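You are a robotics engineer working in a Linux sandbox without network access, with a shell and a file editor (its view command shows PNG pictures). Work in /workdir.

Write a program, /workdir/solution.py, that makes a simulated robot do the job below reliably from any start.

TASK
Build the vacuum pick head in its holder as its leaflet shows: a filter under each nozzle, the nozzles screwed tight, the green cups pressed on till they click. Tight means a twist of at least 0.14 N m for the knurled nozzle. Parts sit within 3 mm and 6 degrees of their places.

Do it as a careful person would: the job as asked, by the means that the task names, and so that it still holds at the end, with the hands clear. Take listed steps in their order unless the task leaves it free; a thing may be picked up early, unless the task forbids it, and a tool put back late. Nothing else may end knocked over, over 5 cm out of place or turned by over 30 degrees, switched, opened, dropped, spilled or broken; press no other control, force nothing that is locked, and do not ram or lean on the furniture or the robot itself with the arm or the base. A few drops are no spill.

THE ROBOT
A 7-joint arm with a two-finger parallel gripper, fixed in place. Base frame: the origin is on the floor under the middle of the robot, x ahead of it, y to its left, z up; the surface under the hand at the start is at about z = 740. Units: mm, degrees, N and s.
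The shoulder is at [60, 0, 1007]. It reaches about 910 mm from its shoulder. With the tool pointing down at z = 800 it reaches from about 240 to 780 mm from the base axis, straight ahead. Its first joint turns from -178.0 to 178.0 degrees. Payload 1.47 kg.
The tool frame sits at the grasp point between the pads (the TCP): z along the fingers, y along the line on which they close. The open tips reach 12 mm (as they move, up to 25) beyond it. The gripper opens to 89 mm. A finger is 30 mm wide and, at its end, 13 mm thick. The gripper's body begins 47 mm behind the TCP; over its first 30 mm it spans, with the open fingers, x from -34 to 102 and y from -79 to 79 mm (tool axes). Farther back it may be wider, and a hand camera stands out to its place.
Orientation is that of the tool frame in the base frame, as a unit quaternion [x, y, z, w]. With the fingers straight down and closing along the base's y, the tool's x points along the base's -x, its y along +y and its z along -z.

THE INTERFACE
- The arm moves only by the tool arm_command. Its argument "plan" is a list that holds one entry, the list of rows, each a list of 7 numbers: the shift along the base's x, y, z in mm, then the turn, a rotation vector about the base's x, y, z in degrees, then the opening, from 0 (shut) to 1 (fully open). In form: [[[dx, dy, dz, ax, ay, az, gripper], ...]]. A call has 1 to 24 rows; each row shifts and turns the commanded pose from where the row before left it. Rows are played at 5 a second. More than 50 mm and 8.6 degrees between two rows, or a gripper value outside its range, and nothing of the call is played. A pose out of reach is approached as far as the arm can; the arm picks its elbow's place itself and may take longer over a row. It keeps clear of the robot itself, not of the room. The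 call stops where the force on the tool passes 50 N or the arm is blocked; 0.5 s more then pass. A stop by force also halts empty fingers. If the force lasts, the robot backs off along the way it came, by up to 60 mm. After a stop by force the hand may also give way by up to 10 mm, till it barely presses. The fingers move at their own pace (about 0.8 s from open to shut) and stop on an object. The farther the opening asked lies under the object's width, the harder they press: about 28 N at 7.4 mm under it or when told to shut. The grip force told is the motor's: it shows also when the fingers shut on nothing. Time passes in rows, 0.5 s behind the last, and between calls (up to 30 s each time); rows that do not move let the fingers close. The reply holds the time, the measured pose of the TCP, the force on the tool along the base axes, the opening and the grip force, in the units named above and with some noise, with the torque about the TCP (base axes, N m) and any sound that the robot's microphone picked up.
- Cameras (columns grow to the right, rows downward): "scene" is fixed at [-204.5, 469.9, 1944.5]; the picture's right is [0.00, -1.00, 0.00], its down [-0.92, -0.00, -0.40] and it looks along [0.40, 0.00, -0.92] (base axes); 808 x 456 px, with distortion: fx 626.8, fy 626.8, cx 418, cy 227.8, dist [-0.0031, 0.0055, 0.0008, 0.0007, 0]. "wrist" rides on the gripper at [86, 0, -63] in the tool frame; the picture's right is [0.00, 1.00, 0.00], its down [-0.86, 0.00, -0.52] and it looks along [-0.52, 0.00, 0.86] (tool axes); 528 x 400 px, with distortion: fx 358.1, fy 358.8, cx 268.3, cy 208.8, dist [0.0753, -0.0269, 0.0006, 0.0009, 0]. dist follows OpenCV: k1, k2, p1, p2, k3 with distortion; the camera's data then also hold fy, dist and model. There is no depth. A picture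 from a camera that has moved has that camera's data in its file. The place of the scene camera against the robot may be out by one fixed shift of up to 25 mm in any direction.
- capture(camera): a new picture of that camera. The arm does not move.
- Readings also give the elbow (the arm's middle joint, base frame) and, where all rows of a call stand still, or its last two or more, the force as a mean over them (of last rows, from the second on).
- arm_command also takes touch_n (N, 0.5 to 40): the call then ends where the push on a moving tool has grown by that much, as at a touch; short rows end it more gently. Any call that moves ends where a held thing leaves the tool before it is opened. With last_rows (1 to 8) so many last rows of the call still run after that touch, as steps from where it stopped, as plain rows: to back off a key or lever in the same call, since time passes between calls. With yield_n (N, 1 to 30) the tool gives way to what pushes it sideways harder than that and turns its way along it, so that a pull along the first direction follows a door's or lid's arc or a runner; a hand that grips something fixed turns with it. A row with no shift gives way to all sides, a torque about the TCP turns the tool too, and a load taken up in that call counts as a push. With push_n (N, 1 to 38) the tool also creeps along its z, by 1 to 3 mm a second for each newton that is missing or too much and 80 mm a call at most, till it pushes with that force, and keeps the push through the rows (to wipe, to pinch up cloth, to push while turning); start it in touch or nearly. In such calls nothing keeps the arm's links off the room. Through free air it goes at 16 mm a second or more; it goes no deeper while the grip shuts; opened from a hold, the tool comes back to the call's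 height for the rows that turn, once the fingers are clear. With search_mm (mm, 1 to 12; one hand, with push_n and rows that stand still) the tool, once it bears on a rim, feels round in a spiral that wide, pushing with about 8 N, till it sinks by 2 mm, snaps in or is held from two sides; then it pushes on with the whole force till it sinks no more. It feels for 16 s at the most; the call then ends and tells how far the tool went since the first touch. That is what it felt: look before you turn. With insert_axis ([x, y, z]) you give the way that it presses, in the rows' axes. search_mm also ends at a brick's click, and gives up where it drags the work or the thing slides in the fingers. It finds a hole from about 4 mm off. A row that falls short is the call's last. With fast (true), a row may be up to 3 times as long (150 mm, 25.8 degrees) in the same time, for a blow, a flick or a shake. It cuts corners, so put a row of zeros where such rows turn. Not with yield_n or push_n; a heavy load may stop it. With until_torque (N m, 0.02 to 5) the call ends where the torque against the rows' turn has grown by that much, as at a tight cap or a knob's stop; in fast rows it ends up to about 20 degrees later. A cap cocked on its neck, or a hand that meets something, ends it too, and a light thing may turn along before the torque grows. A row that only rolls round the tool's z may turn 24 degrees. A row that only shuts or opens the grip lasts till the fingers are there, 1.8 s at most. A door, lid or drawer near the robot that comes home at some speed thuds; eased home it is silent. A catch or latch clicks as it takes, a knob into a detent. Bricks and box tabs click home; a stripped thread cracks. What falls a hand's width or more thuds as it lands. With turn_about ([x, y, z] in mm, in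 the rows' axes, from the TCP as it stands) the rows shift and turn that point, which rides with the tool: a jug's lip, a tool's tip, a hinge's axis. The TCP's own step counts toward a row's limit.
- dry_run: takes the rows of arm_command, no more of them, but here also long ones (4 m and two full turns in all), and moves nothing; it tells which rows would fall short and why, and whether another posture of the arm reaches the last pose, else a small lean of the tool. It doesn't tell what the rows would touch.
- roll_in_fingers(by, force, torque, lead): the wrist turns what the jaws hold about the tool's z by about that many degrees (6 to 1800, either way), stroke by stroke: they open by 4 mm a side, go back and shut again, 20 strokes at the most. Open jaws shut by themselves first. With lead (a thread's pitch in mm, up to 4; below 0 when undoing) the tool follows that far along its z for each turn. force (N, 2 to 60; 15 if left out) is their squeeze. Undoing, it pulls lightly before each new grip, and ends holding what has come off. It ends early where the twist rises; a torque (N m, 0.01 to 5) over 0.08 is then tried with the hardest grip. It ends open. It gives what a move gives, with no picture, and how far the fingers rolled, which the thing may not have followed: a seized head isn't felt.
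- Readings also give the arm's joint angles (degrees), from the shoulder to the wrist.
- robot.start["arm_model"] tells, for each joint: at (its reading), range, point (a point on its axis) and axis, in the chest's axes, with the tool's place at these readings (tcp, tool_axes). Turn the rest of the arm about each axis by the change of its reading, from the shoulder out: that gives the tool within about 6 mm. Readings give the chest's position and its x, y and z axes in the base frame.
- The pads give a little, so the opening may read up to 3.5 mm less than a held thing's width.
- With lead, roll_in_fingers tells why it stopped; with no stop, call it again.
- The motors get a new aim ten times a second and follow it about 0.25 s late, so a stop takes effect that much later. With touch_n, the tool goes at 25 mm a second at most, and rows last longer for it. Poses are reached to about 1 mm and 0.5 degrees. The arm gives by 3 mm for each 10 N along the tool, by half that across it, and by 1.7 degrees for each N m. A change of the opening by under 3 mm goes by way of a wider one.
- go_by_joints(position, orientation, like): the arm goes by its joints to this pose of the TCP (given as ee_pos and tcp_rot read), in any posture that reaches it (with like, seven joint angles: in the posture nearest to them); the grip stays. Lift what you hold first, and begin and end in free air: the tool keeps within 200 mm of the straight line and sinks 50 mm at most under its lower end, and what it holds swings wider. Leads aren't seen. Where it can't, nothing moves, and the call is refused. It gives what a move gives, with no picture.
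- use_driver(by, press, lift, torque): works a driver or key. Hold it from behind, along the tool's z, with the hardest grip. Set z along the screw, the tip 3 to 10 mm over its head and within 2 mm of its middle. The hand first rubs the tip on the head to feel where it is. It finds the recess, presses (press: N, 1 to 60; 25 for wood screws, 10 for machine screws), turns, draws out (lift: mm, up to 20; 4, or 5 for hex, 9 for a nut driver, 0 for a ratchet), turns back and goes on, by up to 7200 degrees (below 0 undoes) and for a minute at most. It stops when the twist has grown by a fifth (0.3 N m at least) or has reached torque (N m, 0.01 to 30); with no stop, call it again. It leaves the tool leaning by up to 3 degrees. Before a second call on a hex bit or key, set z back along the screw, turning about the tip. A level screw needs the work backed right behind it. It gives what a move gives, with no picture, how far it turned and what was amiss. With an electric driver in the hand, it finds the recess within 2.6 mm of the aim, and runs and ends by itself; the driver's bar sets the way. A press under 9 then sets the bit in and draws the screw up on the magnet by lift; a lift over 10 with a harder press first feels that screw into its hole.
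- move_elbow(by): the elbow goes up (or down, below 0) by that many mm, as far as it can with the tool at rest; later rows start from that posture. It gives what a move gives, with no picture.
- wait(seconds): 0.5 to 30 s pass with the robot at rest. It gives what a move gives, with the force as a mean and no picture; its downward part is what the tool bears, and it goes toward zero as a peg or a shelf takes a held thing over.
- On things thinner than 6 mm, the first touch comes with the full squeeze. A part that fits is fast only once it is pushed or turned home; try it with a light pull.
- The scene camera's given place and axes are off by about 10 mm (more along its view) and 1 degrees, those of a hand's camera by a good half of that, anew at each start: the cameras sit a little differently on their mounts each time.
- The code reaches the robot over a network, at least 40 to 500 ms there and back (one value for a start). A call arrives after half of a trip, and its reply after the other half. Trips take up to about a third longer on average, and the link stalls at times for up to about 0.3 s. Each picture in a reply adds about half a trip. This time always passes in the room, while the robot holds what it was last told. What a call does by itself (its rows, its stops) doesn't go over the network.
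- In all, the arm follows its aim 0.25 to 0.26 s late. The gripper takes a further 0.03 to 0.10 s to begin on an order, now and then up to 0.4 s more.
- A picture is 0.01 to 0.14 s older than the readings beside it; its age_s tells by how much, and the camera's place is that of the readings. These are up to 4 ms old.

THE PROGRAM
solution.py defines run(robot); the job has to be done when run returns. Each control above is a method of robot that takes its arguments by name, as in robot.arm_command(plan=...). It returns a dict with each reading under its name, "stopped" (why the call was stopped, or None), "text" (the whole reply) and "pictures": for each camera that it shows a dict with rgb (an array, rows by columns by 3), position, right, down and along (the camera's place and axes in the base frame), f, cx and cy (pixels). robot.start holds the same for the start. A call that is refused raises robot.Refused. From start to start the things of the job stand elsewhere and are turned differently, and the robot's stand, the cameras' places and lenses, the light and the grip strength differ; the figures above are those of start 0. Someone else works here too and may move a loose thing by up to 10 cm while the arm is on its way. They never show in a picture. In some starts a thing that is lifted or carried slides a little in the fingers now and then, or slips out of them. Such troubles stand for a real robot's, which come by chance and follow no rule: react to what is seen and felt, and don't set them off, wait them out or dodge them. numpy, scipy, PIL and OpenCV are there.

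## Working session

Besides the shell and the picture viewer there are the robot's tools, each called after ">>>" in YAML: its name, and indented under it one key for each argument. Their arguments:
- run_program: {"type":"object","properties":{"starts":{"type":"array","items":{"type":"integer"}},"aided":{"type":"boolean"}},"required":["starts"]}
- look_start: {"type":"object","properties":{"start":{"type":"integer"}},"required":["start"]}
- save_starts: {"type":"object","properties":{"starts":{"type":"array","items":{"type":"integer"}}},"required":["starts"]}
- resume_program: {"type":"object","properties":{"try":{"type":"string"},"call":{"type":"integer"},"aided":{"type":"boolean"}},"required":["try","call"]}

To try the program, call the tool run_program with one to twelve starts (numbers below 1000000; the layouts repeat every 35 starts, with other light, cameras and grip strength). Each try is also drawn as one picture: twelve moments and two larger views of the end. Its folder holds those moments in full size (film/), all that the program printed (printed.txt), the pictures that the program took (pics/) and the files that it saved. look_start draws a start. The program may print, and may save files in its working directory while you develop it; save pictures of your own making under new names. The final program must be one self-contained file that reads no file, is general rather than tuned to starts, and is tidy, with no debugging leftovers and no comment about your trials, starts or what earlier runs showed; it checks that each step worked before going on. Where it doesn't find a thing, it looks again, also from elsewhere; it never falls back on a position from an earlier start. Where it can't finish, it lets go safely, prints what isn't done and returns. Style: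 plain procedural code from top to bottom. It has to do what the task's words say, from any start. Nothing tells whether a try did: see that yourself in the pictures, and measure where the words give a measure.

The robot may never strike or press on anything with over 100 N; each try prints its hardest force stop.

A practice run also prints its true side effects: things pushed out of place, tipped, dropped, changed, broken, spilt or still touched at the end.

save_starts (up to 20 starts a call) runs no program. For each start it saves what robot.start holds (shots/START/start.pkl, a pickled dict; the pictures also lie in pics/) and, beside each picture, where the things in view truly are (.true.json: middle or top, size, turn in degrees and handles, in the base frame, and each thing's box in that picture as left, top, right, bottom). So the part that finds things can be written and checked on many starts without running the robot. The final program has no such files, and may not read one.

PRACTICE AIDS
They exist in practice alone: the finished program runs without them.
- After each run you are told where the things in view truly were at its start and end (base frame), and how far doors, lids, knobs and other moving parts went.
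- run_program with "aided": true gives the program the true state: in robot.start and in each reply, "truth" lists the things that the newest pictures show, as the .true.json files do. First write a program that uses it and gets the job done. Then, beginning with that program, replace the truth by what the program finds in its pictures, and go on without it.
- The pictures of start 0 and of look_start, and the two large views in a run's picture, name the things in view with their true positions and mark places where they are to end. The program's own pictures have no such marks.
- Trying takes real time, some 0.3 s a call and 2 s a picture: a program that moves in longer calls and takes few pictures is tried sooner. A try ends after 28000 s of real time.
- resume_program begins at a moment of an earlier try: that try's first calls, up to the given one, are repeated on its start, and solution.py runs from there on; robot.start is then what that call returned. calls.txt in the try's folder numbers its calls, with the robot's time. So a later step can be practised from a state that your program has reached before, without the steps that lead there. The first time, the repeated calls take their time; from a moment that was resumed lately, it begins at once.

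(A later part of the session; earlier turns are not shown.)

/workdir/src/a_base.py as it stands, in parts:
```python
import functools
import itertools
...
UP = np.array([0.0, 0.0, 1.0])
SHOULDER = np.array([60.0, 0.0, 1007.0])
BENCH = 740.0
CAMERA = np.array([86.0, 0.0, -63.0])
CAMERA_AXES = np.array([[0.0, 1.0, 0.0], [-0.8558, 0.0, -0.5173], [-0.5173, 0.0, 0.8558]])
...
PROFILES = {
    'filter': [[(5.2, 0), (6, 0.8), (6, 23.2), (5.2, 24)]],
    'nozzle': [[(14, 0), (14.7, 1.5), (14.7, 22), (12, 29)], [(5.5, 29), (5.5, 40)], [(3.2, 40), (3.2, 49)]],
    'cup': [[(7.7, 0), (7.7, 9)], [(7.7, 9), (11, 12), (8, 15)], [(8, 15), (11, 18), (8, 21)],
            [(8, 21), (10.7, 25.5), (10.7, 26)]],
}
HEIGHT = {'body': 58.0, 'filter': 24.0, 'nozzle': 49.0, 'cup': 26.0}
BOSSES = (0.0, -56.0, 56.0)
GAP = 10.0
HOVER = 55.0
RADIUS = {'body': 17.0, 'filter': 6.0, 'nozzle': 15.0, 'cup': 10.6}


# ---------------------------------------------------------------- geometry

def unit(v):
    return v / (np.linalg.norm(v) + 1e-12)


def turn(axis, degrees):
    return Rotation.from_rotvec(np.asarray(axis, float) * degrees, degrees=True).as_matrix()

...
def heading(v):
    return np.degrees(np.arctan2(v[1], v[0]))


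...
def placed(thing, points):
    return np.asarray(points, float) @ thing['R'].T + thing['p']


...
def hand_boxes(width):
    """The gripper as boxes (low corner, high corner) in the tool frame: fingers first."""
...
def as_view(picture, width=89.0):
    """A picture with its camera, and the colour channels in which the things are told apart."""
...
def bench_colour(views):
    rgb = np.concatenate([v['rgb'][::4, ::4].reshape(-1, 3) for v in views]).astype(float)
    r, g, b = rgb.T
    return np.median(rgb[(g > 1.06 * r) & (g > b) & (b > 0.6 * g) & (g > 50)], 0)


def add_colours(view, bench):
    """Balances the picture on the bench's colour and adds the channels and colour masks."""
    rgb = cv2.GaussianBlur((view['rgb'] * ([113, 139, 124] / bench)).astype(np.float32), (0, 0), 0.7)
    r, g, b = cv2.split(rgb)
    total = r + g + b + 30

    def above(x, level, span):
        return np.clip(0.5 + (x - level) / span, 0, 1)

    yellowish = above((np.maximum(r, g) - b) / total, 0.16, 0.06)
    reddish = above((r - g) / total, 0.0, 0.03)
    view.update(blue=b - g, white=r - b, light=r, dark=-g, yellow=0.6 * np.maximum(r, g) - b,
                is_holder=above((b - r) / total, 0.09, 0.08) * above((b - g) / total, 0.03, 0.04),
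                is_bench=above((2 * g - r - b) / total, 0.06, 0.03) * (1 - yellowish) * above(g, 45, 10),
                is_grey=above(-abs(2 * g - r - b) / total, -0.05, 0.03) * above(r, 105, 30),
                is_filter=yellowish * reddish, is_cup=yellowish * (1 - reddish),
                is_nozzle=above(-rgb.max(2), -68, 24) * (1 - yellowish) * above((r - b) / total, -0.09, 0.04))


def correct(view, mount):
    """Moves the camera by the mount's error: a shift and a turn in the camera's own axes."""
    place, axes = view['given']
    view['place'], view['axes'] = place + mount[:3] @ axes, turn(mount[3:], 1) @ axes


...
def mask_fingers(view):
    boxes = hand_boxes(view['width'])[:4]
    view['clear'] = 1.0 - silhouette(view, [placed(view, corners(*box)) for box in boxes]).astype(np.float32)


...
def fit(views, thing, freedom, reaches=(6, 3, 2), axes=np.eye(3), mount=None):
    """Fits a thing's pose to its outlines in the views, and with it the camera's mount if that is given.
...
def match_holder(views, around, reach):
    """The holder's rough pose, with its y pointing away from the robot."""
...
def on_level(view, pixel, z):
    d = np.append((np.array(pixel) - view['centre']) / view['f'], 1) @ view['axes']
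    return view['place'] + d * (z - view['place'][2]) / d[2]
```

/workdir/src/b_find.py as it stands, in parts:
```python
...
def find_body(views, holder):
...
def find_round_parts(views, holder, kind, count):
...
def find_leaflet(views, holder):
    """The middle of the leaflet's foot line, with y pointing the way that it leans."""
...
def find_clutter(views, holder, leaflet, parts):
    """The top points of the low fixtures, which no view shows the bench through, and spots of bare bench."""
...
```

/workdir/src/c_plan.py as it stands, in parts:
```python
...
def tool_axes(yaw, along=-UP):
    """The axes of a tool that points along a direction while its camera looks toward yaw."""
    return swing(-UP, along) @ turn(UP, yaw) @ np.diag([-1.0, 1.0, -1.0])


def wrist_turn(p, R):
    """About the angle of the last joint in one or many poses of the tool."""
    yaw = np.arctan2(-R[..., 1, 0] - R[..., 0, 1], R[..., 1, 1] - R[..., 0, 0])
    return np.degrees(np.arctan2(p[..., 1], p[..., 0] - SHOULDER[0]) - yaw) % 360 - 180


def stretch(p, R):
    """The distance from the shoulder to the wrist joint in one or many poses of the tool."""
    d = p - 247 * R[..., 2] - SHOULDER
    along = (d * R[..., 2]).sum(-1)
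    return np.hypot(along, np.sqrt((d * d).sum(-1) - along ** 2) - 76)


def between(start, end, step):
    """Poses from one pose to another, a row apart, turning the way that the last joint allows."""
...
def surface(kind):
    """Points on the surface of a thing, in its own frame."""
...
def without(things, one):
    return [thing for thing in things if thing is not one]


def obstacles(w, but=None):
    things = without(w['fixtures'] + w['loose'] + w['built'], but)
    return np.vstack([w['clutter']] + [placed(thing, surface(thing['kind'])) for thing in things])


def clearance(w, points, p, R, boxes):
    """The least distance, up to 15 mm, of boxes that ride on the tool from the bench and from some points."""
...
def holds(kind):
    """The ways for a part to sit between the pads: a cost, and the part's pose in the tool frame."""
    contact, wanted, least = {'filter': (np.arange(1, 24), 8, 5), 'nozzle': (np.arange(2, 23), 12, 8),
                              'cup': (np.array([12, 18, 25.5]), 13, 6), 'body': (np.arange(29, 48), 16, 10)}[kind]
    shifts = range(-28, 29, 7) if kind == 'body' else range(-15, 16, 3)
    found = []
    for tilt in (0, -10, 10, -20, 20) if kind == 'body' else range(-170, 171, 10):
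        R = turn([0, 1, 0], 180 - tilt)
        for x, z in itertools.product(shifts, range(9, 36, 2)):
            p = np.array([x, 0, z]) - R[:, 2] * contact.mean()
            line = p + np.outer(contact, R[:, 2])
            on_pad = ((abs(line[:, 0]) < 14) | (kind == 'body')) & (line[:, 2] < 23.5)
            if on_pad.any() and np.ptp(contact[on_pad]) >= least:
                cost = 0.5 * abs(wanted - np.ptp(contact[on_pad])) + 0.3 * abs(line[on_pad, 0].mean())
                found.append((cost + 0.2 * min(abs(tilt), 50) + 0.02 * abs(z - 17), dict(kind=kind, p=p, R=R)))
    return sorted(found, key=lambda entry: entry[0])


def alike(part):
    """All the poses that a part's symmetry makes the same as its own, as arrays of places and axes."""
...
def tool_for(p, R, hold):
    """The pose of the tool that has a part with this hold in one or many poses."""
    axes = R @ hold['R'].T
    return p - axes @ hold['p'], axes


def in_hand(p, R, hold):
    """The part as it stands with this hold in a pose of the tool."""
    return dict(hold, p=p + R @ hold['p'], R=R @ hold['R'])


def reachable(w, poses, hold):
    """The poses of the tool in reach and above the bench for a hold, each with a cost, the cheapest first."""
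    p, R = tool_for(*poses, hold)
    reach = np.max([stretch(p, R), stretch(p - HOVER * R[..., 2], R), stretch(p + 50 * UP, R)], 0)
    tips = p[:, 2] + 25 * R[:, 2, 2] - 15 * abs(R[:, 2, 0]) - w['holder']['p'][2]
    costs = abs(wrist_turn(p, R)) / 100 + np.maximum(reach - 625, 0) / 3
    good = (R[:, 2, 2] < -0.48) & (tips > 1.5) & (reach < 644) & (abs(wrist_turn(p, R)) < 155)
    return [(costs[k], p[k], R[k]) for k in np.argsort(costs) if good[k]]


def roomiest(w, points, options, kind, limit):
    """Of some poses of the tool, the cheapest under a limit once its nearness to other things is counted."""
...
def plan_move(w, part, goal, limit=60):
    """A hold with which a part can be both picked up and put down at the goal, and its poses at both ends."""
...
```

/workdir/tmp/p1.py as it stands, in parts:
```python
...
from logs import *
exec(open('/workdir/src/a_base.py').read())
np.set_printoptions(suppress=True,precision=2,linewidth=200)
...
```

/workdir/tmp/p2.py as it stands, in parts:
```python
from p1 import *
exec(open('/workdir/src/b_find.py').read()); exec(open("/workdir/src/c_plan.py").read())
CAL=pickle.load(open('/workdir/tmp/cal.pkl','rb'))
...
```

```bash
cd /workdir; cat > src/d_move.py <<'E'


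# ---------------------------------------------------------------- moving and looking

def command(w, control, **arguments):
    w['reply'] = getattr(w['robot'], control)(**arguments)
    w['heard'] += ''.join(line for line in w['reply']['text'].splitlines() if line.startswith('heard'))
    return w['reply']['stopped']


def pose(w):
    return np.array(w['reply']['ee_pos']) + w['offset'], Rotation.from_quat(w['reply']['tcp_rot']).as_matrix()


def play(w, poses, **options):
    """Moves through poses, a row each. Gives the reason if the arm was stopped."""
    rows = [[*(p1 - p0), *Rotation.from_matrix(R1 @ R0.T).as_rotvec(degrees=True), w['opening'] / OPEN]
            for (p0, R0), (p1, R1) in itertools.pairwise([pose(w)] + poses)]
    for k in range(0, len(rows), 24):
        stopped = command(w, 'arm_command', plan=[np.array(rows[k:k + 24]).tolist()], **options)
        if stopped:
            return stopped


def straight(w, p, R, step=15, **options):
    return play(w, between(pose(w), (p, R), step) + [(p, R)] * 2, **options)


def shift(w, by, step=15, **options):
    p, R = pose(w)
    return straight(w, p + by, R, step, **options)


def set_fingers(w, opening):
    w['opening'] = opening
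    play(w, [pose(w)])


def raised(p, R, z):
    """A pose at another height, drawn toward the robot if it would be out of reach there."""
    p = np.array([p[0], p[1], z])
    while stretch(p, R) > 644:
        p -= 4 * unit((p - SHOULDER) * [1, 1, 0])
    return p, R


def travel(w, p, R, hold=None):
    """Goes up, across and down to a pose, as low as the hand and what it holds clear all things."""
    start, points = pose(w), obstacles(w)
    boxes = hand_boxes(max(w['opening'], w['reply']['grip_width']))
    if hold:
        load = placed(hold, surface(hold['kind']))
        boxes = np.append(boxes, [[load.min(0), load.max(0)]], 0)
    for z in max(start[0][2], p[2]) + np.arange(0, 300, 12):
        across = raised(*start, z), raised(p, R, z)
        if z > BENCH + 300 or all(clearance(w, points, *q, boxes) > 11 for q in between(*across, 12)):
            break
    legs = itertools.pairwise([start, *across, (p, R)])
    poses = [q for a, b in legs for q in between(a, b, 25 if hold else 45) + [b]]
    stopped = play(w, poses + [(p, R)])
    if not stopped and 1.5 < np.linalg.norm(pose(w)[0] - p):
        stopped = straight(w, p, R)
    return stopped or (np.linalg.norm(pose(w)[0] - p) > 5 and 'the arm fell short')


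def straighten_arm(w):
    """Brings a twisted upper arm back upright, high over the bench, so that no joint runs into its limit."""
    if abs(w['reply']['joint angles'][2]) < 35:
        return
    if pose(w)[0][2] < BENCH + 230:
        travel(w, *view_pose(w, 0, -40, -180, 340, 0))
    (p, R), joints = pose(w), w['reply']['joint angles']
    like = [heading(p - SHOULDER), joints[1], 0, joints[3], 0, joints[5], wrist_turn(p, R)]
    with contextlib.suppress(w['robot'].Refused):
        command(w, 'go_by_joints', position=w['reply']['ee_pos'], orientation=w['reply']['tcp_rot'], like=np.array(like).tolist())


def view_pose(w, x, y, yaw, distance, least_lean):
    """A pose in reach from which the hand camera looks at a point of the bench, given in the holder's frame."""
    target = placed(w['holder'], [x, y, 0])
    outward = unit((target - SHOULDER) * [1, 1, 0])
    for lean in np.radians(range(least_lean, 60, 5)):
        R = tool_axes(heading(w['holder']['R'][:, 1]) + yaw, outward * np.sin(lean) - UP * np.cos(lean))
        p = target - R @ (CAMERA + CAMERA_AXES[2] * distance)
        p[2] = max(p[2], BENCH + 240 * (distance > 300))
        if stretch(p, R) < 635:
            break
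    return p, R


def snapshot(w):
    view = as_view(w['robot'].capture(camera='wrist')['pictures']['wrist'], w['reply']['grip_width'])
    w['offset'] = view['p'] - w['reply']['ee_pos']
    return view


def prepared(w, view):
    add_colours(view, w['bench'])
    correct(view, w['mount'])
    mask_fingers(view)
    return view


def look(w):
    return prepared(w, snapshot(w))


def tour(w, stations):
    """Takes a picture from each of some poses, in the order that turns the wrist least."""
    poses = sorted((view_pose(w, *station) for station in stations), key=lambda q: wrist_turn(*q))
    views = []
    for p, R in poses[::-1] if wrist_turn(*pose(w)) > 0 else poses:
        straighten_arm(w)
        travel(w, p, R)
        views.append(snapshot(w))
    return views


def find_holder(w):
    """Finds the holder from above, then with the hand camera, whose mount is measured on it. Gives the views."""
    scene = as_view(w['robot'].capture(camera='scene')['pictures']['scene'])
    add_colours(scene, BENCH_COLOUR)
    w['holder'] = match_holder([scene], on_level(scene, scene['centre'], BENCH), 450)
    views = tour(w, SURVEY)
    w['bench'], w['mount'] = bench_colour(views), np.zeros(6)
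    rough = match_holder([prepared(w, view) for view in views], w['holder']['p'], 200)
    w['holder'] = fit(views, rough, [20, 20, 20, 0.01, 0.01, 5], (14, 8, 4, 2, 2), mount=w['mount'])
    return views if w['holder']['score'] > 0.45 else None


def find_parts(w, views):
    """Notes all loose parts that the views show, and what stands around them."""
    views, holder = [prepared(w, view) for view in views], w['holder']
    built = [part['kind'] for part in w['built']]
    w['loose'] = [] if built else find_body(views, holder)
    for kind in PROFILES:
        w['loose'] += find_round_parts(views, holder, kind, 3 - built.count(kind))
    w['fixtures'] = w['fixtures'] or [holder, find_leaflet(views, holder)]
    w['clutter'], w['spots'] = find_clutter(views, *w['fixtures'], w['loose'])


def survey(w, spread=1.0, aside=0):
    set_fingers(w, OPEN)
    find_parts(w, tour(w, [(x * spread, y * spread + aside, *rest) for x, y, *rest in SURVEY]))
E
cat > src/e_build.py <<'E'


# ---------------------------------------------------------------- picking and putting

def holding(w, kind):
    return abs(w['reply']['grip_width'] - 2 * RADIUS[kind]) < 4


def seen_again(w, part, reaches):
    """The part as a new picture shows it near its known pose, or None."""
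    lying = abs(part['R'][2, 2]) < 0.5
    seen = fit([look(w)], part, [4, 4, 0.02, 0.02, 0.02, 8 if lying or part['kind'] == 'body' else 0.02], reaches)
    return seen if seen['score'] > 0.5 else None


def pick(w, move):
    """Takes a part between the pads and lifts it. Gives the hold, or None if the part isn't there any more."""
    part, hold = move['start'], move['hold']
    p, R = tool_for(part['p'], part['R'], hold)
    set_fingers(w, 2 * RADIUS[part['kind']] + GAP)
    part = not travel(w, p - HOVER * R[:, 2], R) and seen_again(w, part, (10, 6, 3, 2))
    if not part:
        return None
    p, R = tool_for(part['p'], part['R'], hold)
    straight(w, p - HOVER * R[:, 2], R)
    part = not straight(w, p, R, 4, touch_n=4) and seen_again(w, part, (8, 4, 3))
    if part:
        set_fingers(w, 0)
        view = look(w)
    if not part or not holding(w, part['kind']):
        set_fingers(w, 2 * RADIUS[hold['kind']] + GAP)
        shift(w, -HOVER * R[:, 2])
        return None
    hold = dict(hold, p=(part['p'] - view['p']) @ view['R'] * [1, 0, 1])
    held_as_seen(view, hold)
    shift(w, 40 * UP, 10)
    return hold


def held_as_seen(view, hold):
    return fit([view], in_hand(view['p'], view['R'], hold), [2, 0.3, 2, 0.2, 4, 0.2], (8, 4, 3), view['R'])


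def let_go(w, kind):
    """Opens the fingers a little and draws the hand back."""
    set_fingers(w, 2 * RADIUS[kind] + GAP)
    shift(w, -HOVER * pose(w)[1][:, 2])


def aim(w, p, R):
    """Goes to a pose, and again while it is missed by more than half a millimetre."""
    for _ in range(4):
        straight(w, p, R, 8)
        if np.linalg.norm((pose(w)[0] - p)[:2]) < 0.5:
            break


def put_in(w, hold, end):
    """Lowers the held part into its seat. Tells whether it got there."""
    kind = hold['kind']
    p, R = tool_for(end['p'], end['R'], hold)
    if travel(w, p + (DEPTH[kind] + 15) * UP, R, hold) or not holding(w, kind):
        return False
    held_as_seen(look(w), hold)
    aim(w, p + (DEPTH[kind] + 3) * UP, R)
    shift(w, (p[2] - 2 - pose(w)[0][2]) * UP, 1.2, touch_n=12 if kind == 'cup' else 5)
    if pose(w)[0][2] > p[2] + 2:
        play(w, [pose(w)] * 2, push_n=10, search_mm=4, insert_axis=[0, 0, -1])
    return pose(w)[0][2] < p[2] + 2


def screw_tight(w, nozzle):
    """Turns a nozzle that sits on its boss until the twist is reached."""
    hold = holds('nozzle')[0][1]
    p, R = roomiest(w, obstacles(w), reachable(w, alike(nozzle), hold), 'nozzle', 100)[1]
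    travel(w, p + HOVER * UP, R)
    straight(w, p, R, 4, touch_n=4)
    for _ in range(4):
        stopped = command(w, 'roll_in_fingers', by=1500, force=15, torque=TORQUE, lead=1.5)
        if stopped:
            break
    w['opening'] = w['reply']['grip_width']
    shift(w, HOVER * UP)
    return 'torque' in str(stopped)


def measure_body(w):
    views = [prepared(w, view) for view in tour(w, INSPECTION)]
    w['built'][0] = fit(views, w['built'][0], [2, 2, 1, 0.1, 0.1, 2], (5, 3, 2))


def seat_of(w, kind, k):
    if kind == 'body':
        return dict(w['holder'], kind=kind, p=placed(w['holder'], SEAT[kind] * UP))
    return dict(w['built'][0], kind=kind, p=placed(w['built'][0], [BOSSES[k], 0, SEAT[kind]]))


def build_step(w, kind, k):
    goal = seat_of(w, kind, k)
    for _ in range(6):
        straighten_arm(w)
        parts = [part for part in w['loose'] if part['kind'] == kind]
        plans = [(plan_move(w, part, goal), part) for part in parts]
        plans = [plan for plan in plans if plan[0]]
        if not plans:
            return False
        move, part = min(plans, key=lambda plan: plan[0]['cost'])
        hold = pick(w, move)
        w['loose'] = without(w['loose'], part)
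        if not hold:
            survey(w)
            continue
        if not put_in(w, hold, move['end']):
            if holding(w, kind):
                return False
            survey(w)
            continue
        let_go(w, kind)
        if kind == 'nozzle' and not screw_tight(w, goal):
            return False
        w['built'].append(goal)
        return True


def run(robot):
    w = dict(robot=robot, reply=robot.start, offset=np.zeros(3), opening=OPEN, heard='',
             fixtures=[], loose=[], built=[], clutter=np.zeros((0, 3)))
    find_parts(w, find_holder(w))
    for kind in HEIGHT:
        for k in range(1 if kind == 'body' else 3):
            if not build_step(w, kind, k):
                print('Not done:', kind, k)
                return
        measure_body(w)
E
python3 - <<'E'
s=open('/workdir/src/a_base.py').read()
s=s.replace("import functools","import contextlib\nimport functools")
s=s.replace("RADIUS = {'body': 17.0, 'filter': 6.0, 'nozzle': 15.0, 'cup': 10.6}\n","""RADIUS = {'body': 17.0, 'filter': 6.0, 'nozzle': 15.0, 'cup': 10.6}
SEAT = {'body': 10.0, 'filter': 48.0, 'nozzle': 52.3, 'cup': 87.5}
DEPTH = {'body': 15.0, 'filter': 10.0, 'nozzle': 20.0, 'cup': 10.0}
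TORQUE = 0.2
OPEN = 88.7
BENCH_COLOUR = np.array([113.0, 139.0, 124.0])
SURVEY = ((0, 110, -50, 400, 0), (170, 60, -80, 400, 0), (0, 0, -90, 340, 0), (-190, 0, -100, 400, 0),
          (-180, 0, -170, 400, 15), (0, 0, -180, 340, 25), (180, 0, -190, 400, 15), (190, 0, -260, 400, 0),
          (0, 0, -270, 340, 0), (-170, 60, -280, 400, 0), (0, 110, -310, 400, 0))
INSPECTION = ((25, 0, -90, 270, 0), (0, -25, -180, 270, 0), (-25, 0, -270, 270, 0))
""")
s=s.replace("([113, 139, 124] / bench)","(BENCH_COLOUR / bench)")
open('/workdir/src/a_base.py','w').write(s)
s=open('/workdir/src/c_plan.py').read()
s=s.replace("found.append((cost + 0.2 * min(abs(tilt), 50) + 0.02 * abs(z - 17), dict(kind=kind, p=p, R=R)))","found.append((cost + 0.1 * min(abs(tilt), 30) + 0.02 * abs(z - 17), dict(kind=kind, p=p, R=R)))")
s=s.replace("costs = abs(wrist_turn(p, R)) / 100 + np.maximum(reach - 625, 0) / 3","costs = abs(wrist_turn(p, R)) / 100 + np.maximum(reach - 625, 0) / 3 + 25 * (1 + R[:, 2, 2])")
open('/workdir/src/c_plan.py','w').write(s)
E
cat > src/z_dev.py <<'E'


import pickle as _pickle
np.set_printoptions(suppress=True, precision=1, linewidth=250)
_LOG = []
_S = dict(n=0, pic=0, w=None)
def _wrap(name, after):
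    f = globals()[name]
    def g(*a, **k):
        r = f(*a, **k)
        after(r, *a, **k)
        return r
    globals()[name] = g
def _note(*a):
    line = '[%d p%d] ' % (_S['n'], _S['pic']) + ' '.join(str(x) for x in a)
    open('dev.txt', 'a').write(line + '\n')
def _cmd(r, w, control, **k):
    _S['n'] += 1; _S['w'] = w
    q = w['reply']
    extra = [l for l in q['text'].split('\n') if l.startswith(('heard', 'out of', 'fingers r')) or 'search' in l or 'sank' in l]
    if r or extra or control != 'arm_command' or 'search_mm' in k:
        _note('   ', control, {a: b for a, b in k.items() if a not in ('plan', 'position', 'orientation', 'like')}, 't', q['time'], np.array(q['ee_pos']), 'F', q['wrist_force'], 'w', q['grip_width'], str(r)[:70], extra)
_wrap('command', _cmd)
def _snap(r, w):
    _S['n'] += 1; _S['pic'] += 1
    _LOG.append(('snap', _S['pic'], w['reply']['grip_width'], w['reply'].get('truth')))
_wrap('snapshot', _snap)
def _rel(w, p): return (p - w['holder']['p']) @ w['holder']['R']
def _holder(r, w):
    _S['n'] += 1
    _note('holder', w['holder']['p'], '%.2f' % w['holder']['score'], w['mount'])
    _LOG.append(('cal', w['holder'], w['mount'].copy(), w['bench']))
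_wrap('find_holder', _holder)
_wrap('find_parts', lambda r, w, v: _note('parts', ' '.join('%s%s%s' % (p['kind'][0], p['p'].round().astype(int), '' if p['R'][2, 2] > .99 else 'az%.1f' % p['R'][2, 2]) for p in w['loose'])))
def _seen(r, w, part, reaches):
    _note('  seen', part['kind'], part['p'], 'LOST' if not r else '%s %.2f' % (r['p'] - part['p'], r['score']))
    _LOG.append(('seen', _S['pic'], part, r))
_wrap('seen_again', _seen)
def _held(r, view, hold):
    e = in_hand(view['p'], view['R'], hold)
    _note('  held', hold['p'], 'd', (r['p'] - e['p']) @ view['R'], Rotation.from_matrix(r['R'] @ e['R'].T).as_rotvec(degrees=True) @ view['R'], '%.2f' % r['score'], len(r['miss']))
    _LOG.append(('held', _S['pic'], hold, r))
_wrap('held_as_seen', _held)
_wrap('aim', lambda r, w, p, R: _note('  aim', pose(w)[0] - p, np.array(w['reply']['joint angles'])))
_wrap('put_in', lambda r, w, hold, end: _note(' put', hold['kind'], r, in_hand(*pose(w), hold)['p'] - end['p']))
_wrap('screw_tight', lambda r, w, n: _note(' screw', r))
_wrap('measure_body', lambda r, w: _note('body', _rel(w, w['built'][0]['p']), '%.2f deg %.2f' % ((heading(w['built'][0]['R'][:, 0]) - heading(w['holder']['R'][:, 0]) + 90) % 180 - 90, w['built'][0]['score'])))
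_run = run
def run(robot):
    try:
        _run(robot)
    finally:
        _pickle.dump(_LOG, open('dev.pkl', 'wb'))
E
cat > mk.sh <<'E'
#!/bin/sh
cd /workdir; cat src/a_base.py src/b_find.py src/c_plan.py src/d_move.py src/e_build.py $@ > solution.py; python3 -m pyflakes solution.py 2>/dev/null; python3 -c "import solution"
E
chmod +x mk.sh; ./mk.sh src/z_dev.py
```

```text
(no output)
```

>>> run_program:
  starts: [2,3,6,14]

```text
start 2: the program ran to its end; ended at 904 s after 303 calls; force stops 0; side effects: none; picture: runs/014_start2/film.png
truly, at the start (base frame, mm): pick head body middle [282.0, 302.0, 769.0], turned -25.0 degrees; bronze filter middle [496.0, 288.0, 752.0], turned -132.0 degrees; bronze filter middle [460.0, 512.0, 752.0], turned -44.0 degrees; bronze filter middle [372.0, 532.0, 752.0], turned -145.0 degrees; knurled nozzle middle [503.0, 475.0, 764.0], turned -47.0 degrees; suction cup middle [627.0, 361.0, 753.0], turned 146.0 degrees; knurled nozzle middle [659.0, 293.0, 764.0], turned -172.0 degrees; suction cup middle [427.0, 133.0, 753.0], turned -4.0 degrees; knurled nozzle middle [408.0, 193.0, 764.0], turned -76.0 degrees; suction cup middle [371.0, 223.0, 753.0], turned -55.0 degrees; pick head leaflet middle [586.0, 586.0, 873.0], turned -45.0 degrees
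truly, at the end (base frame, mm): pick head body middle [393.0, 392.0, 779.0], turned 135.0 degrees; knurled nozzle middle [432.0, 352.0, 823.0], turned -60.0 degrees; suction cup middle [432.0, 352.0, 851.0], turned -19.0 degrees; knurled nozzle middle [393.0, 392.0, 823.0], turned -154.0 degrees; suction cup middle [354.0, 432.0, 851.0], turned 60.0 degrees; knurled nozzle middle [354.0, 432.0, 823.0], turned 29.0 degrees; suction cup middle [393.0, 392.0, 851.0], turned -42.0 degrees; pick head leaflet middle [586.0, 586.0, 873.0], turned -45.0 degrees

start 3: the program ran to its end; ended at 735 s after 262 calls; force stops 0; side effects: none; picture: runs/014_start3/film.png
truly, at the start (base frame, mm): pick head body middle [392.0, 381.0, 769.0], turned 138.0 degrees; bronze filter middle [180.0, 484.0, 752.0], turned -169.0 degrees; bronze filter middle [113.0, 644.0, 752.0], turned -124.0 degrees; bronze filter middle [372.0, 671.0, 752.0], turned -48.0 degrees; knurled nozzle middle [266.0, 445.0, 764.0], turned -22.0 degrees; suction cup middle [223.0, 533.0, 753.0], turned 92.0 degrees; knurled nozzle middle [320.0, 481.0, 764.0], turned 160.0 degrees; suction cup middle [516.0, 435.0, 753.0], turned 16.0 degrees; knurled nozzle middle [478.0, 227.0, 764.0], turned 28.0 degrees; suction cup middle [646.0, 382.0, 753.0], turned -127.0 degrees; blue hose plug middle [34.0, 781.0, 747.0], turned 45.0 degrees; yellow hose plug middle [61.0, 807.0, 747.0], turned -135.0 degrees
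truly, at the end (base frame, mm): pick head body middle [393.0, 534.0, 779.0], turned 135.0 degrees; knurled nozzle middle [353.0, 573.0, 823.0], turned 15.0 degrees; suction cup middle [353.0, 573.0, 851.0], turned 107.0 degrees; knurled nozzle middle [433.0, 494.0, 823.0], turned 147.0 degrees; suction cup middle [393.0, 534.0, 851.0], turned 32.0 degrees; knurled nozzle middle [393.0, 534.0, 823.0], turned 56.0 degrees; suction cup middle [433.0, 494.0, 851.0], turned -32.0 degrees; pick head leaflet middle [544.0, 726.0, 873.0], turned -45.0 degrees

start 6: the program ran to its end; ended at 761 s after 255 calls; force stops 0; side effects: none; picture: runs/014_start6/film.png
truly, at the start (base frame, mm): pick head body middle [251.0, 439.0, 769.0], turned -54.0 degrees; bronze filter middle [117.0, 624.0, 752.0], turned 74.0 degrees; bronze filter middle [137.0, 483.0, 752.0], turned 39.0 degrees; bronze filter middle [520.0, 474.0, 752.0], turned 134.0 degrees; knurled nozzle middle [358.0, 360.0, 764.0], turned -126.0 degrees; suction cup middle [492.0, 391.0, 753.0], turned -60.0 degrees; knurled nozzle middle [411.0, 340.0, 764.0], turned 40.0 degrees; suction cup middle [561.0, 281.0, 753.0], turned -155.0 degrees; knurled nozzle middle [383.0, 254.0, 764.0], turned -135.0 degrees; suction cup middle [619.0, 416.0, 753.0], turned -3.0 degrees; blue hose plug middle [-58.0, 689.0, 747.0], turned 45.0 degrees; yellow hose plug middle [-29.0, 717.0, 747.0], turned 45.0 degrees; blue hose plug middle [-1.0, 746.0, 747.0], turned 45.0 degrees; yellow hose plug middle [25.0, 772.0, 747.0], turned -135.0 degrees
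truly, at the end (base frame, mm): pick head body middle [358.0, 498.0, 779.0], turned -45.0 degrees; knurled nozzle middle [318.0, 538.0, 823.0], turned -50.0 degrees; suction cup middle [358.0, 498.0, 851.0], turned -46.0 degrees; knurled nozzle middle [397.0, 458.0, 823.0], turned 102.0 degrees; suction cup middle [318.0, 538.0, 851.0], turned -102.0 degrees; knurled nozzle middle [358.0, 498.0, 823.0], turned -120.0 degrees; suction cup middle [397.0, 458.0, 851.0], turned 62.0 degrees; pick head leaflet middle [558.0, 661.0, 873.0], turned -45.0 degrees

start 14: the program ran to its end; ended at 108 s after 50 calls; force stops 0; side effects: head body is still touched; picture: runs/014_start14/film.png
truly, at the start (base frame, mm): pick head body middle [191.0, 463.0, 769.0], turned 105.0 degrees; bronze filter middle [57.0, 458.0, 752.0], turned 104.0 degrees; bronze filter middle [306.0, 387.0, 752.0], turned -162.0 degrees; bronze filter middle [40.0, 661.0, 752.0], turned 106.0 degrees; knurled nozzle middle [342.0, 502.0, 764.0], turned 3.0 degrees; suction cup middle [101.0, 476.0, 753.0], turned 27.0 degrees; knurled nozzle middle [343.0, 632.0, 764.0], turned 15.0 degrees; suction cup middle [278.0, 680.0, 753.0], turned -134.0 degrees; knurled nozzle middle [166.0, 654.0, 764.0], turned -75.0 degrees; suction cup middle [351.0, 410.0, 753.0], turned -141.0 degrees; pick head leaflet middle [200.0, 829.0, 873.0], turned 0.0 degrees
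truly, at the end (base frame, mm): pick head body middle [199.0, 555.0, 779.0], turned 0.0 degrees; bronze filter middle [57.0, 458.0, 752.0], turned 104.0 degrees; bronze filter middle [306.0, 387.0, 752.0], turned -162.0 degrees; knurled nozzle middle [342.0, 502.0, 764.0], turned 3.0 degrees; suction cup middle [101.0, 476.0, 753.0], turned 27.0 degrees; knurled nozzle middle [343.0, 632.0, 764.0], turned 15.0 degrees; suction cup middle [278.0, 680.0, 753.0], turned -134.0 degrees; knurled nozzle middle [166.0, 654.0, 764.0], turned -75.0 degrees; suction cup middle [351.0, 410.0, 753.0], turned -141.0 degrees; pick head leaflet middle [200.0, 829.0, 873.0], turned 0.0 degrees; yellow hose plug middle [-228.0, 514.0, 747.0], turned -90.0 degrees; blue hose plug middle [-228.0, 476.0, 747.0], turned 90.0 degrees
Not done: body 0
```

```bash
cd /workdir; cut -c1-230 runs/014_start14/dev.txt; cut -c1-230 runs/014_start2/dev.txt
```

```text
[33 p11] holder [200.2 556.1 739.8] 0.75 [ 4.3  2.8 -3.4 -0.2  0.3  0.1]
[33 p11] parts b[192 464 739] f[ 40 662 740] f[ 57 459 740] f[307 388 740] n[343 503 740] n[166 655 739] n[343 633 740] c[279 681 740] c[101 477 740] c[352 411 740]
[38 p12]   seen body [192.1 464.3 739.1] [-0.3  1.3  0. ] 0.88
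[41 p13]   seen body [191.8 465.6 739.1] [ 0.   0.3 -0. ] 0.75
[43 p14]   held [ 1.2 -0.  56.1] d [0.4 0.4 1.5] [ 0.1  0.7 -0.1] 0.69 120
[46 p15]   held [ 1.2 -0.  56.1] d [-0.9  0.9  2.1] [0.3 0.4 0.1] 0.65 118
[48 p15]   aim [ 0.3  0.1 -0.2] [ 95.   30.7 -22.  102.2  15.1  49.8  66.3]
[49 p15]     arm_command {'touch_n': 5} t 91.2 [199.3 554.7 810.1] F [0.6, -0.3, -2.6] w 34.2 stopped in row 16: the force on the tool changed by as much as was ask []
[50 p15]     arm_command {'push_n': 10, 'search_mm': 4, 'insert_axis': [0, 0, -1]} t 108.4 [199.5 554.9 809.6] F [-0.3, 2.5, 5.0] w 34.2 None []
[50 p15]  put body False [ 0.7 -0.3  3.7]
[33 p11] holder [392.4 391.4 739.4] 0.94 [-3.  -2.  -8.6 -0.2  0.2  0.6]
[33 p11] parts b[282 302 740] f[460 511 739] f[372 531 739] f[496 287 740] n[407 192 740] n[503 474 739] n[659 292 740] c[628 360 740] c[426 132 740] c[371 222 740]
[37 p12]   seen body [281.9 302.2 739.7] [-0.4  0.1 -0. ] 0.88
[40 p13]   seen body [281.5 302.3 739.7] [-0.1 -0.3 -0. ] 0.73
[42 p14]   held [ 1.   0.  55.2] d [-0.9  0.1  1.9] [ 0.  -0.4  0.1] 0.91 103
[47 p15]   held [ 1.   0.  55.2] d [ 2.  -0.2 -1.2] [-0.1  1.6 -0.1] 0.78 101
[49 p15]   aim [-0.2 -0.  -1.3] [ 67.7  20.6 -19.  117.2   9.4  43.6 -91.7]
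[50 p15]  put body True [-0.2  0.3  0.3]
[60 p18] body [-0.5  0.2 10.4] -0.36 deg 0.73
[63 p18]     go_by_joints {} t 137.3 [426.7 426.9 979.9] F [-0.6, -0.5, 0.6] w 43.7 None []
[67 p19]   seen filter [371.5 531.5 739.3] [ 0.1 -0.5 -0. ] 1.00
[70 p20]   seen filter [371.6 531.  739.3] [-0.4 -0.4 -0. ] 1.00
[72 p21]   held [-3.7 -0.  41. ] d [0.1 0.6 0.8] [ 0.3  5.6 -0. ] 1.00 84
[75 p22]   held [-3.7 -0.  41. ] d [0.4 0.8 0.7] [ 0.2  6.6 -0. ] 1.00 83
[76 p22]   aim [-0.1  0.3  1.2] [ 45.   17.    5.2 115.3  -2.5  47.7  -2.8]
[77 p22]     arm_command {'touch_n': 5} t 169.1 [395.2 394.3 846.9] F [0.2, -0.2, 0.5] w 12.1 stopped in row 8: the force on the tool changed by as much as was aske []
[78 p22]     arm_command {'push_n': 10, 'search_mm': 4, 'insert_axis': [0, 0, -1]} t 173.4 [394.3 393.9 838. ] F [-0.6, 0.5, 0.9] w 12.1 stopped in row 2: it sank and bears again, or is held from two sides;  ['stopped in row 2: it
[78 p22]  put filter True [-0.  -1.3 -0.6]
[84 p23]   seen filter [496.2 287.  740. ] [ 0.1  0.  -0. ] 1.00
[87 p24]   seen filter [496.3 287.  740. ] [ 0.3 -0.4 -0. ] 1.00
[89 p25]   held [ 0.4  0.  42.5] d [-0.4  0.8  1.3] [ 0.2  3.9 -0. ] 0.98 83
[92 p26]   held [ 0.4  0.  42.5] d [-0.5  0.8  1.3] [ 0.2  3.7 -0. ] 1.00 83
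[94 p26]   aim [-0.1 -0.1 -0.4] [ 46.2  17.8  10.2 114.4  -3.9  48.    3.9]
[95 p26]     arm_command {'touch_n': 5} t 210.3 [353.3 432.3 840.3] F [-1.4, -0.9, 0.2] w 12.0 stopped in row 14: the force on the tool changed by as much as was ask []
[95 p26]  put filter True [0.2 0.8 0.5]
[101 p27]   seen filter [460.3 511.1 739.4] [ 0.3 -0.1 -0. ] 1.00
[104 p28]   seen filter [460.6 511.  739.4] [ 0.3 -0.2 -0. ] 1.00
[106 p29]   held [-0.   0.  41.6] d [-0.2  0.9  0.6] [ 0.1  2.3 -0. ] 1.00 67
[110 p30]   held [-0.   0.  41.6] d [-0.   0.9  0.7] [ 0.   3.1 -0. ] 1.00 69
[114 p30]   aim [ 0.4  0.1 -0.2] [ 36.7  16.3   7.1 116.5  -2.5  47.3   0.8]
[115 p30]  put filter True [ 0.3  0.5 -0.4]
[123 p33] body [-0.2  0.5 10.1] 0.04 deg 0.73
[127 p34]   seen nozzle [658.6 292.  739.6] [0.2 0.  0. ] 0.86
[130 p35]   seen nozzle [658.7 292.  739.6] [-0.   0.2  0. ] 0.66
[132 p36]   held [-2.   0.  35.1] d [ 0.7  0.5 -0.1] [-0.   4.6  0. ] 0.62 110
[135 p37]   held [-2.   0.  35.1] d [0.3 0.7 0. ] [-0.1  2.6  0. ] 0.86 107
[139 p37]   aim [-0.6 -0.3  0.3] [ 40.   16.1  10.3 115.4  -3.9  48.6   7.2]
[140 p37]     arm_command {'touch_n': 5} t 308.8 [394.1 393.2 837.3] F [-0.6, 0.0, 0.6] w 27.8 stopped in row 22: the force on the tool changed by as much as was ask []
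[140 p37]  put nozzle True [-0.1 -0.5  0.5]
[145 p37]     roll_in_fingers {'by': 1500, 'force': 15, 'torque': 0.2, 'lead': 1.5} t 381.1 [391.6 391.7 832.4] F [0.2, 0.6, -0.3] w 42.0 None ['fingers rolled: 1060.0']
[146 p37]     roll_in_fingers {'by': 1500, 'force': 15, 'torque': 0.2, 'lead': 1.5} t 401.5 [391.6 391.9 832.6] F [-0.2, -0.9, -0.1] w 42.0 the twist at the wrist rose to the torque asked for ['fingers rolled: 2.0']
[147 p37]  screw True
[151 p38]   seen nozzle [407.4 191.5 739.8] [-0.  -0.2  0. ] 0.88
[154 p39]   seen nozzle [407.3 191.3 739.8] [-0.   0.1 -0. ] 0.78
[156 p40]   held [ 0.9  0.  32.9] d [0.4 0.6 0.2] [-0.1  3.1  0. ] 0.76 102
[160 p41]   held [ 0.9  0.  32.9] d [0.1 0.6 0.4] [-0.1  2.5 -0. ] 0.89 103
[162 p41]   aim [ 0.3 -0.  -0.2] [ 32.7  18.5  24.6 114.3 -10.2  48.8 -32.3]
[163 p41]     arm_command {'touch_n': 5} t 439.2 [354.2 431.4 840.6] F [0.2, -0.7, 1.1] w 27.7 stopped in row 17: the force on the tool changed by as much as was ask []
[164 p41]     arm_command {'push_n': 10, 'search_mm': 4, 'insert_axis': [0, 0, -1]} t 444.3 [352.6 431.5 835.1] F [-0.4, 0.6, 1.0] w 27.7 stopped in row 2: it sank and bears again, or is held from two sides;  ['stopped in row 2: i
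[164 p41]  put nozzle True [-1.2  0.4  0.6]
[169 p41]     roll_in_fingers {'by': 1500, 'force': 15, 'torque': 0.2, 'lead': 1.5} t 526.2 [353.4 431.1 832.6] F [0.6, -0.2, -0.9] w 42.2 the twist at the wrist rose to the torque asked for ['fingers rolled: 1062.0']
[170 p41]  screw True
[175 p42]   seen nozzle [503.  474.4 739.3] LOST
[180 p43]     go_by_joints {} t 551.4 [ 350.2  480.2 1019. ] F [-0.7, 0.4, 0.0] w 88.6 None []
[209 p53] parts n[443 447 739] c[628 360 740] c[371 222 740] c[427 132 740]
[213 p54]   seen nozzle [442.9 447.1 739. ] [-0.2 -0.2  0. ] 0.75
[216 p55]   seen nozzle [442.6 446.8 739. ] [-0.3  0.1 -0. ] 0.52
[218 p56]   held [-5.3 -0.  35.4] d [ 1.   0.2 -1.1] [-0.   2.9 -0. ] 0.43 105
[222 p57]   held [-5.3 -0.  35.4] d [ 0.5  0.7 -0.6] [-0.1  2.3 -0. ] 0.85 107
[224 p57]   aim [-0.3  0.3  0.4] [ 56.   16.5 -13.6 114.9   4.9  49.1  34.8]
[225 p57]  put nozzle True [ 0.4 -0.  -0.7]
[231 p57]     roll_in_fingers {'by': 1500, 'force': 15, 'torque': 0.2, 'lead': 1.5} t 723.0 [431.8 352.2 832.8] F [0.8, -0.4, -0.4] w 44.3 None ['fingers rolled: 1040.0']
[232 p57]     roll_in_fingers {'by': 1500, 'force': 15, 'torque': 0.2, 'lead': 1.5} t 743.8 [432.2 352.2 833. ] F [0.3, 0.0, 0.0] w 44.3 the twist at the wrist rose to the torque asked for ['fingers rolled: 21.0']
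[233 p57]  screw True
[239 p60] body [ 0.6  0.5 10. ] -0.46 deg 0.62
[242 p61]   seen cup [370.7 222.2 740.5] [ 0.3  0.  -0. ] 0.95
[245 p62]   seen cup [371.  222.2 740.5] [-0.1 -0.2 -0. ] 0.81
[247 p63]   held [ 0.6 -0.  34.1] d [ 0.3  0.7 -0.4] [ 0.  -0.6 -0. ] 0.67 103
[251 p64]   held [ 0.6 -0.  34.1] d [-0.3  0.7  0.6] [0.  1.6 0. ] 0.94 103
[254 p64]   aim [ 0.4 -0.  -0.1] [ 44.   13.2   6.1 115.   -2.4  51.3  -2.8]
[255 p64]     arm_command {'touch_n': 12} t 796.1 [392.2 391.  872.1] F [-3.7, -0.4, 7.0] w 20.8 None ['heard: snap']
[255 p64]  put cup True [-0.1 -0.1  1. ]
[260 p65]   seen cup [426.6 131.7 740. ] [-0.2 -0.1  0. ] 0.95
[263 p66]   seen cup [426.3 131.6 740. ] [-0.2 -0.3  0. ] 0.77
[265 p67]   held [-0.6  0.  33.2] d [-0.4  0.7 -0.7] [ 0. -2. -0.] 0.63 102
[268 p68]   held [-0.6  0.  33.2] d [-0.8  0.6  0.4] [0.1 0.8 0. ] 0.97 103
[272 p68]   aim [-0.2  0.2  0.2] [ 47.1  15.3   9.6 112.4  -3.7  52.4 -26.3]
[273 p68]     arm_command {'touch_n': 12} t 834.5 [353.1 432.7 870.7] F [-1.4, -2.5, 5.6] w 20.7 None ['heard: snap']
[273 p68]  put cup True [-0.9  0.3  1.2]
[280 p69]   seen cup [627.6 360.4 740.2] [-0.9  0.5  0. ] 1.00
[283 p70]   seen cup [626.7 360.9 740.2] [-0.  -0.1 -0. ] 0.91
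[285 p71]   held [-0.2 -0.  33.5] d [ 1.3  0.6 -1.3] [-0.   0.2 -0. ] 0.91 102
[289 p72]   held [-0.2 -0.  33.5] d [-0.8  0.7  0.8] [0.  1.2 0. ] 0.97 105
[293 p72]   aim [0.3 0.5 0.6] [ 33.3  13.7  10.9 114.3  -3.7  52.4 -38. ]
[294 p72]     arm_command {'touch_n': 12} t 883.1 [432.4 351.9 871.5] F [-2.9, 0.6, 5.6] w 20.8 None ['heard: snap']
[294 p72]  put cup True [-0.1 -0.4  1.2]
[303 p75] body [0.7 0.4 9.7] -0.57 deg 0.52
```

View /workdir/runs/014_start2/film.png

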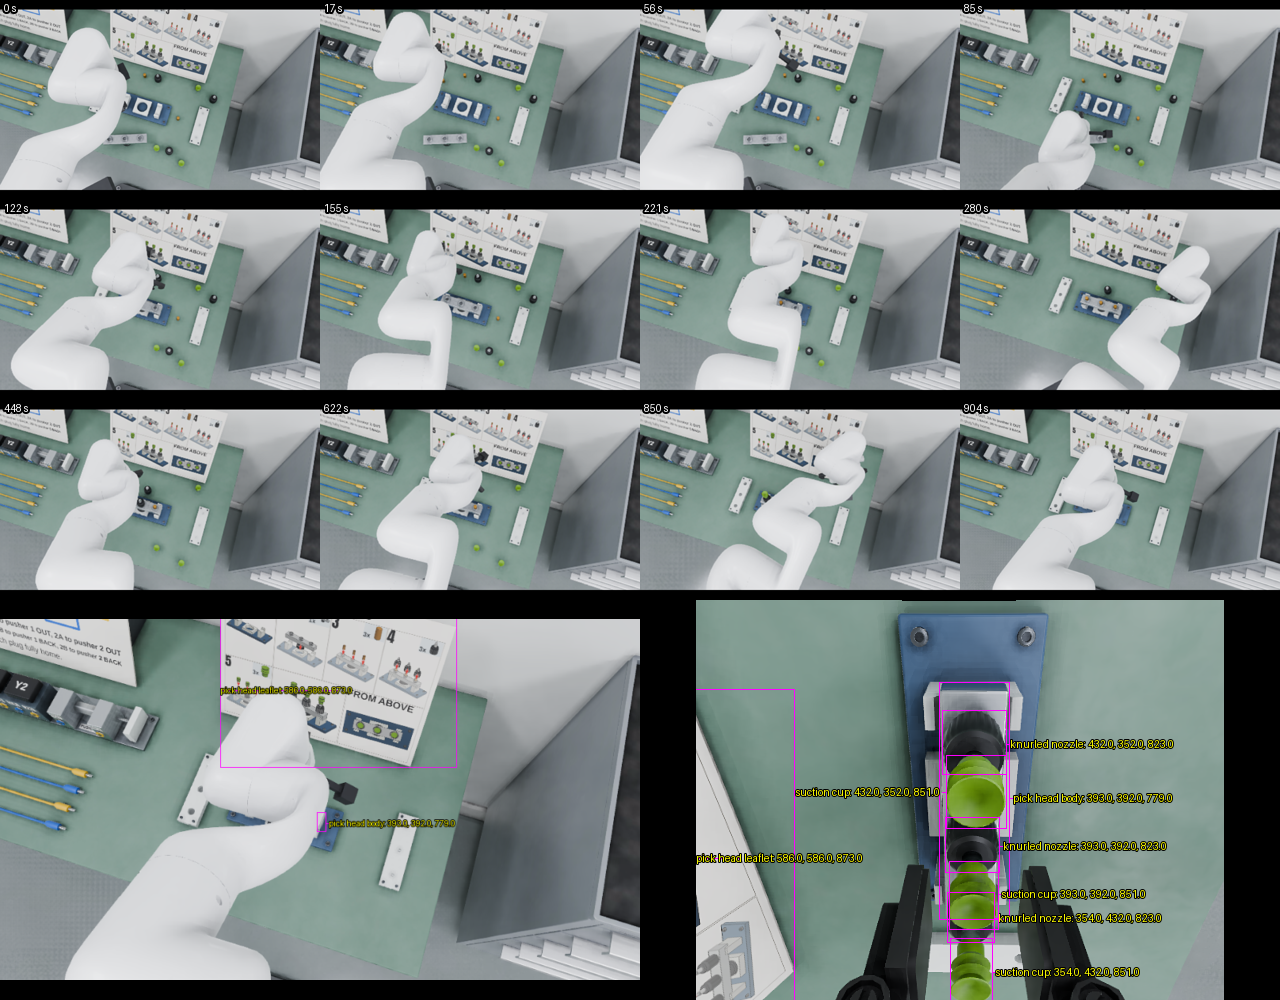

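```bash
cd /workdir; sed -n 140,148p runs/014_start2/calls.txt; cat > tmp/x1.py <<'E'

def run(robot):
    np.set_printoptions(suppress=True, precision=2, linewidth=250)
    w = dict(robot=robot, reply=robot.start, offset=np.zeros(3), opening=42, heard='')
    for tq in (0.2, 0.25, 0.3, 0.4, 0.5, 0.7, 1.0):
        r = command(w, 'roll_in_fingers', by=200, force=15, torque=tq, lead=1.5)
        print(tq, str(r)[:60], w['reply']['fingers rolled'], w['reply']['ee_pos'], w['heard'])
    shift(w, 150 * UP)
    w['opening'] = 0
    c = np.array([300., 300., 740.])
    for lean in (0, 15, 30, 45, 55, -15, -30, -45):
        d = np.array([0.7071, -0.7071, 0])
        R = tool_axes(-45, d * np.sin(np.radians(lean)) - UP * np.cos(np.radians(lean)))
        straight(w, c + 150 * UP, R, 40)
        straight(w, c + 36 * UP, R, 30)
        r = shift(w, -25 * UP, 0.8, touch_n=2.5)
        p, Q = pose(w)
        a = np.radians(lean)
        print(lean, p[2] - 740, Q[2], 'box model', 25 * abs(Q[2, 2]) + 15 * abs(Q[2, 0]), bool(r), w['reply']['joint angles'])
        shift(w, 100 * UP, 30)
E
./mk.sh tmp/x1.py
```

```text
140 308.8 s arm_command
141 310.2 s arm_command
142 312.4 s arm_command
143 314.7 s arm_command
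144 318.9 s arm_command
145 381.1 s roll_in_fingers
146 401.5 s roll_in_fingers
147 403.7 s arm_command
148 406.1 s arm_command
```

>>> resume_program:
  try: "014_start2"
  call: 146

```text
start 2: the program ran to its end; ended at 584 s after 41 calls; force stops 0; side effects: none; picture: runs/015_start2/film.png
truly, at the start (base frame, mm): pick head body middle [282.0, 302.0, 769.0], turned -25.0 degrees; bronze filter middle [496.0, 288.0, 752.0], turned -132.0 degrees; bronze filter middle [460.0, 512.0, 752.0], turned -44.0 degrees; bronze filter middle [372.0, 532.0, 752.0], turned -145.0 degrees; knurled nozzle middle [503.0, 475.0, 764.0], turned -47.0 degrees; suction cup middle [627.0, 361.0, 753.0], turned 146.0 degrees; knurled nozzle middle [659.0, 293.0, 764.0], turned -172.0 degrees; suction cup middle [427.0, 133.0, 753.0], turned -4.0 degrees; knurled nozzle middle [408.0, 193.0, 764.0], turned -76.0 degrees; suction cup middle [371.0, 223.0, 753.0], turned -55.0 degrees; pick head leaflet middle [586.0, 586.0, 873.0], turned -45.0 degrees
truly, at the end (base frame, mm): pick head body middle [393.0, 392.0, 779.0], turned 135.0 degrees; bronze filter middle [354.0, 432.0, 810.0], turned -113.0 degrees; bronze filter middle [432.0, 353.0, 810.0], turned -96.0 degrees; knurled nozzle middle [443.0, 448.0, 764.0], turned -45.0 degrees; suction cup middle [627.0, 361.0, 753.0], turned 146.0 degrees; knurled nozzle middle [393.0, 392.0, 823.0], turned -158.0 degrees; suction cup middle [427.0, 133.0, 753.0], turned -4.0 degrees; pick head leaflet middle [586.0, 586.0, 873.0], turned -45.0 degrees; yellow hose plug middle [6.0, 611.0, 747.0], turned 45.0 degrees; blue hose plug middle [-22.0, 583.0, 747.0], turned 45.0 degrees; blue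 hose plug middle [34.0, 639.0, 747.0], turned 45.0 degrees
0.2 the twist at the wrist rose to the torque asked for 2.0 [391.9, 392.8, 835.4] 
0.25 the twist at the wrist rose to the torque asked for 2.0 [392.1, 393.2, 835.3] 
0.3 the twist at the wrist rose to the torque asked for 2.0 [392.0, 393.1, 835.4] 
0.4 the twist at the wrist rose to the torque asked for 2.0 [392.0, 393.1, 835.4] 
0.5 the twist at the wrist rose to the torque asked for 40.0 [392.1, 393.7, 835.1] 
0.7 None 200.0 [392.2, 394.4, 835.9] 
1.0 None 200.0 [391.8, 390.6, 836.8] 
0 24.399999999999977 [-0.  0. -1.] box model 25.016122470806135 True [92.2, 11.0, -38.7, 146.4, 15.8, 25.8, -95.2]
15 27.299999999999955 [-0.26  0.   -0.97] box model 28.01619412945299 True [92.1, 11.6, -34.6, 144.0, -15.7, 30.7, -63.4]
30 28.600000000000023 [-0.5  -0.   -0.86] box model 29.15243168156539 True [94.3, 16.5, -30.1, 138.3, -30.7, 42.3, -44.8]
45 27.600000000000023 [-0.71 -0.   -0.7 ] box model 28.256978540326557 True [96.4, 24.1, -25.9, 131.9, -37.2, 54.6, -34.8]
55 37.0 [-0.8  0.  -0.6] box model 27.043674317576276 True [97.1, 27.2, -23.6, 128.5, -39.7, 62.3, -31.6]
-15 27.5 [ 0.26 -0.   -0.97] box model 28.04440901526186 True [98.2, 14.0, -50.2, 144.0, 47.8, 35.9, -127.7]
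-30 28.600000000000023 [ 0.5  -0.   -0.86] box model 29.15220659653279 True [98.6, 24.5, -60.8, 139.6, 67.0, 57.9, -148.8]
-45 27.700000000000045 [ 0.71 -0.   -0.71] box model 28.2991649317349 True [150.1, -34.7, -120.4, 140.9, 22.4, 36.7, -126.6]
```

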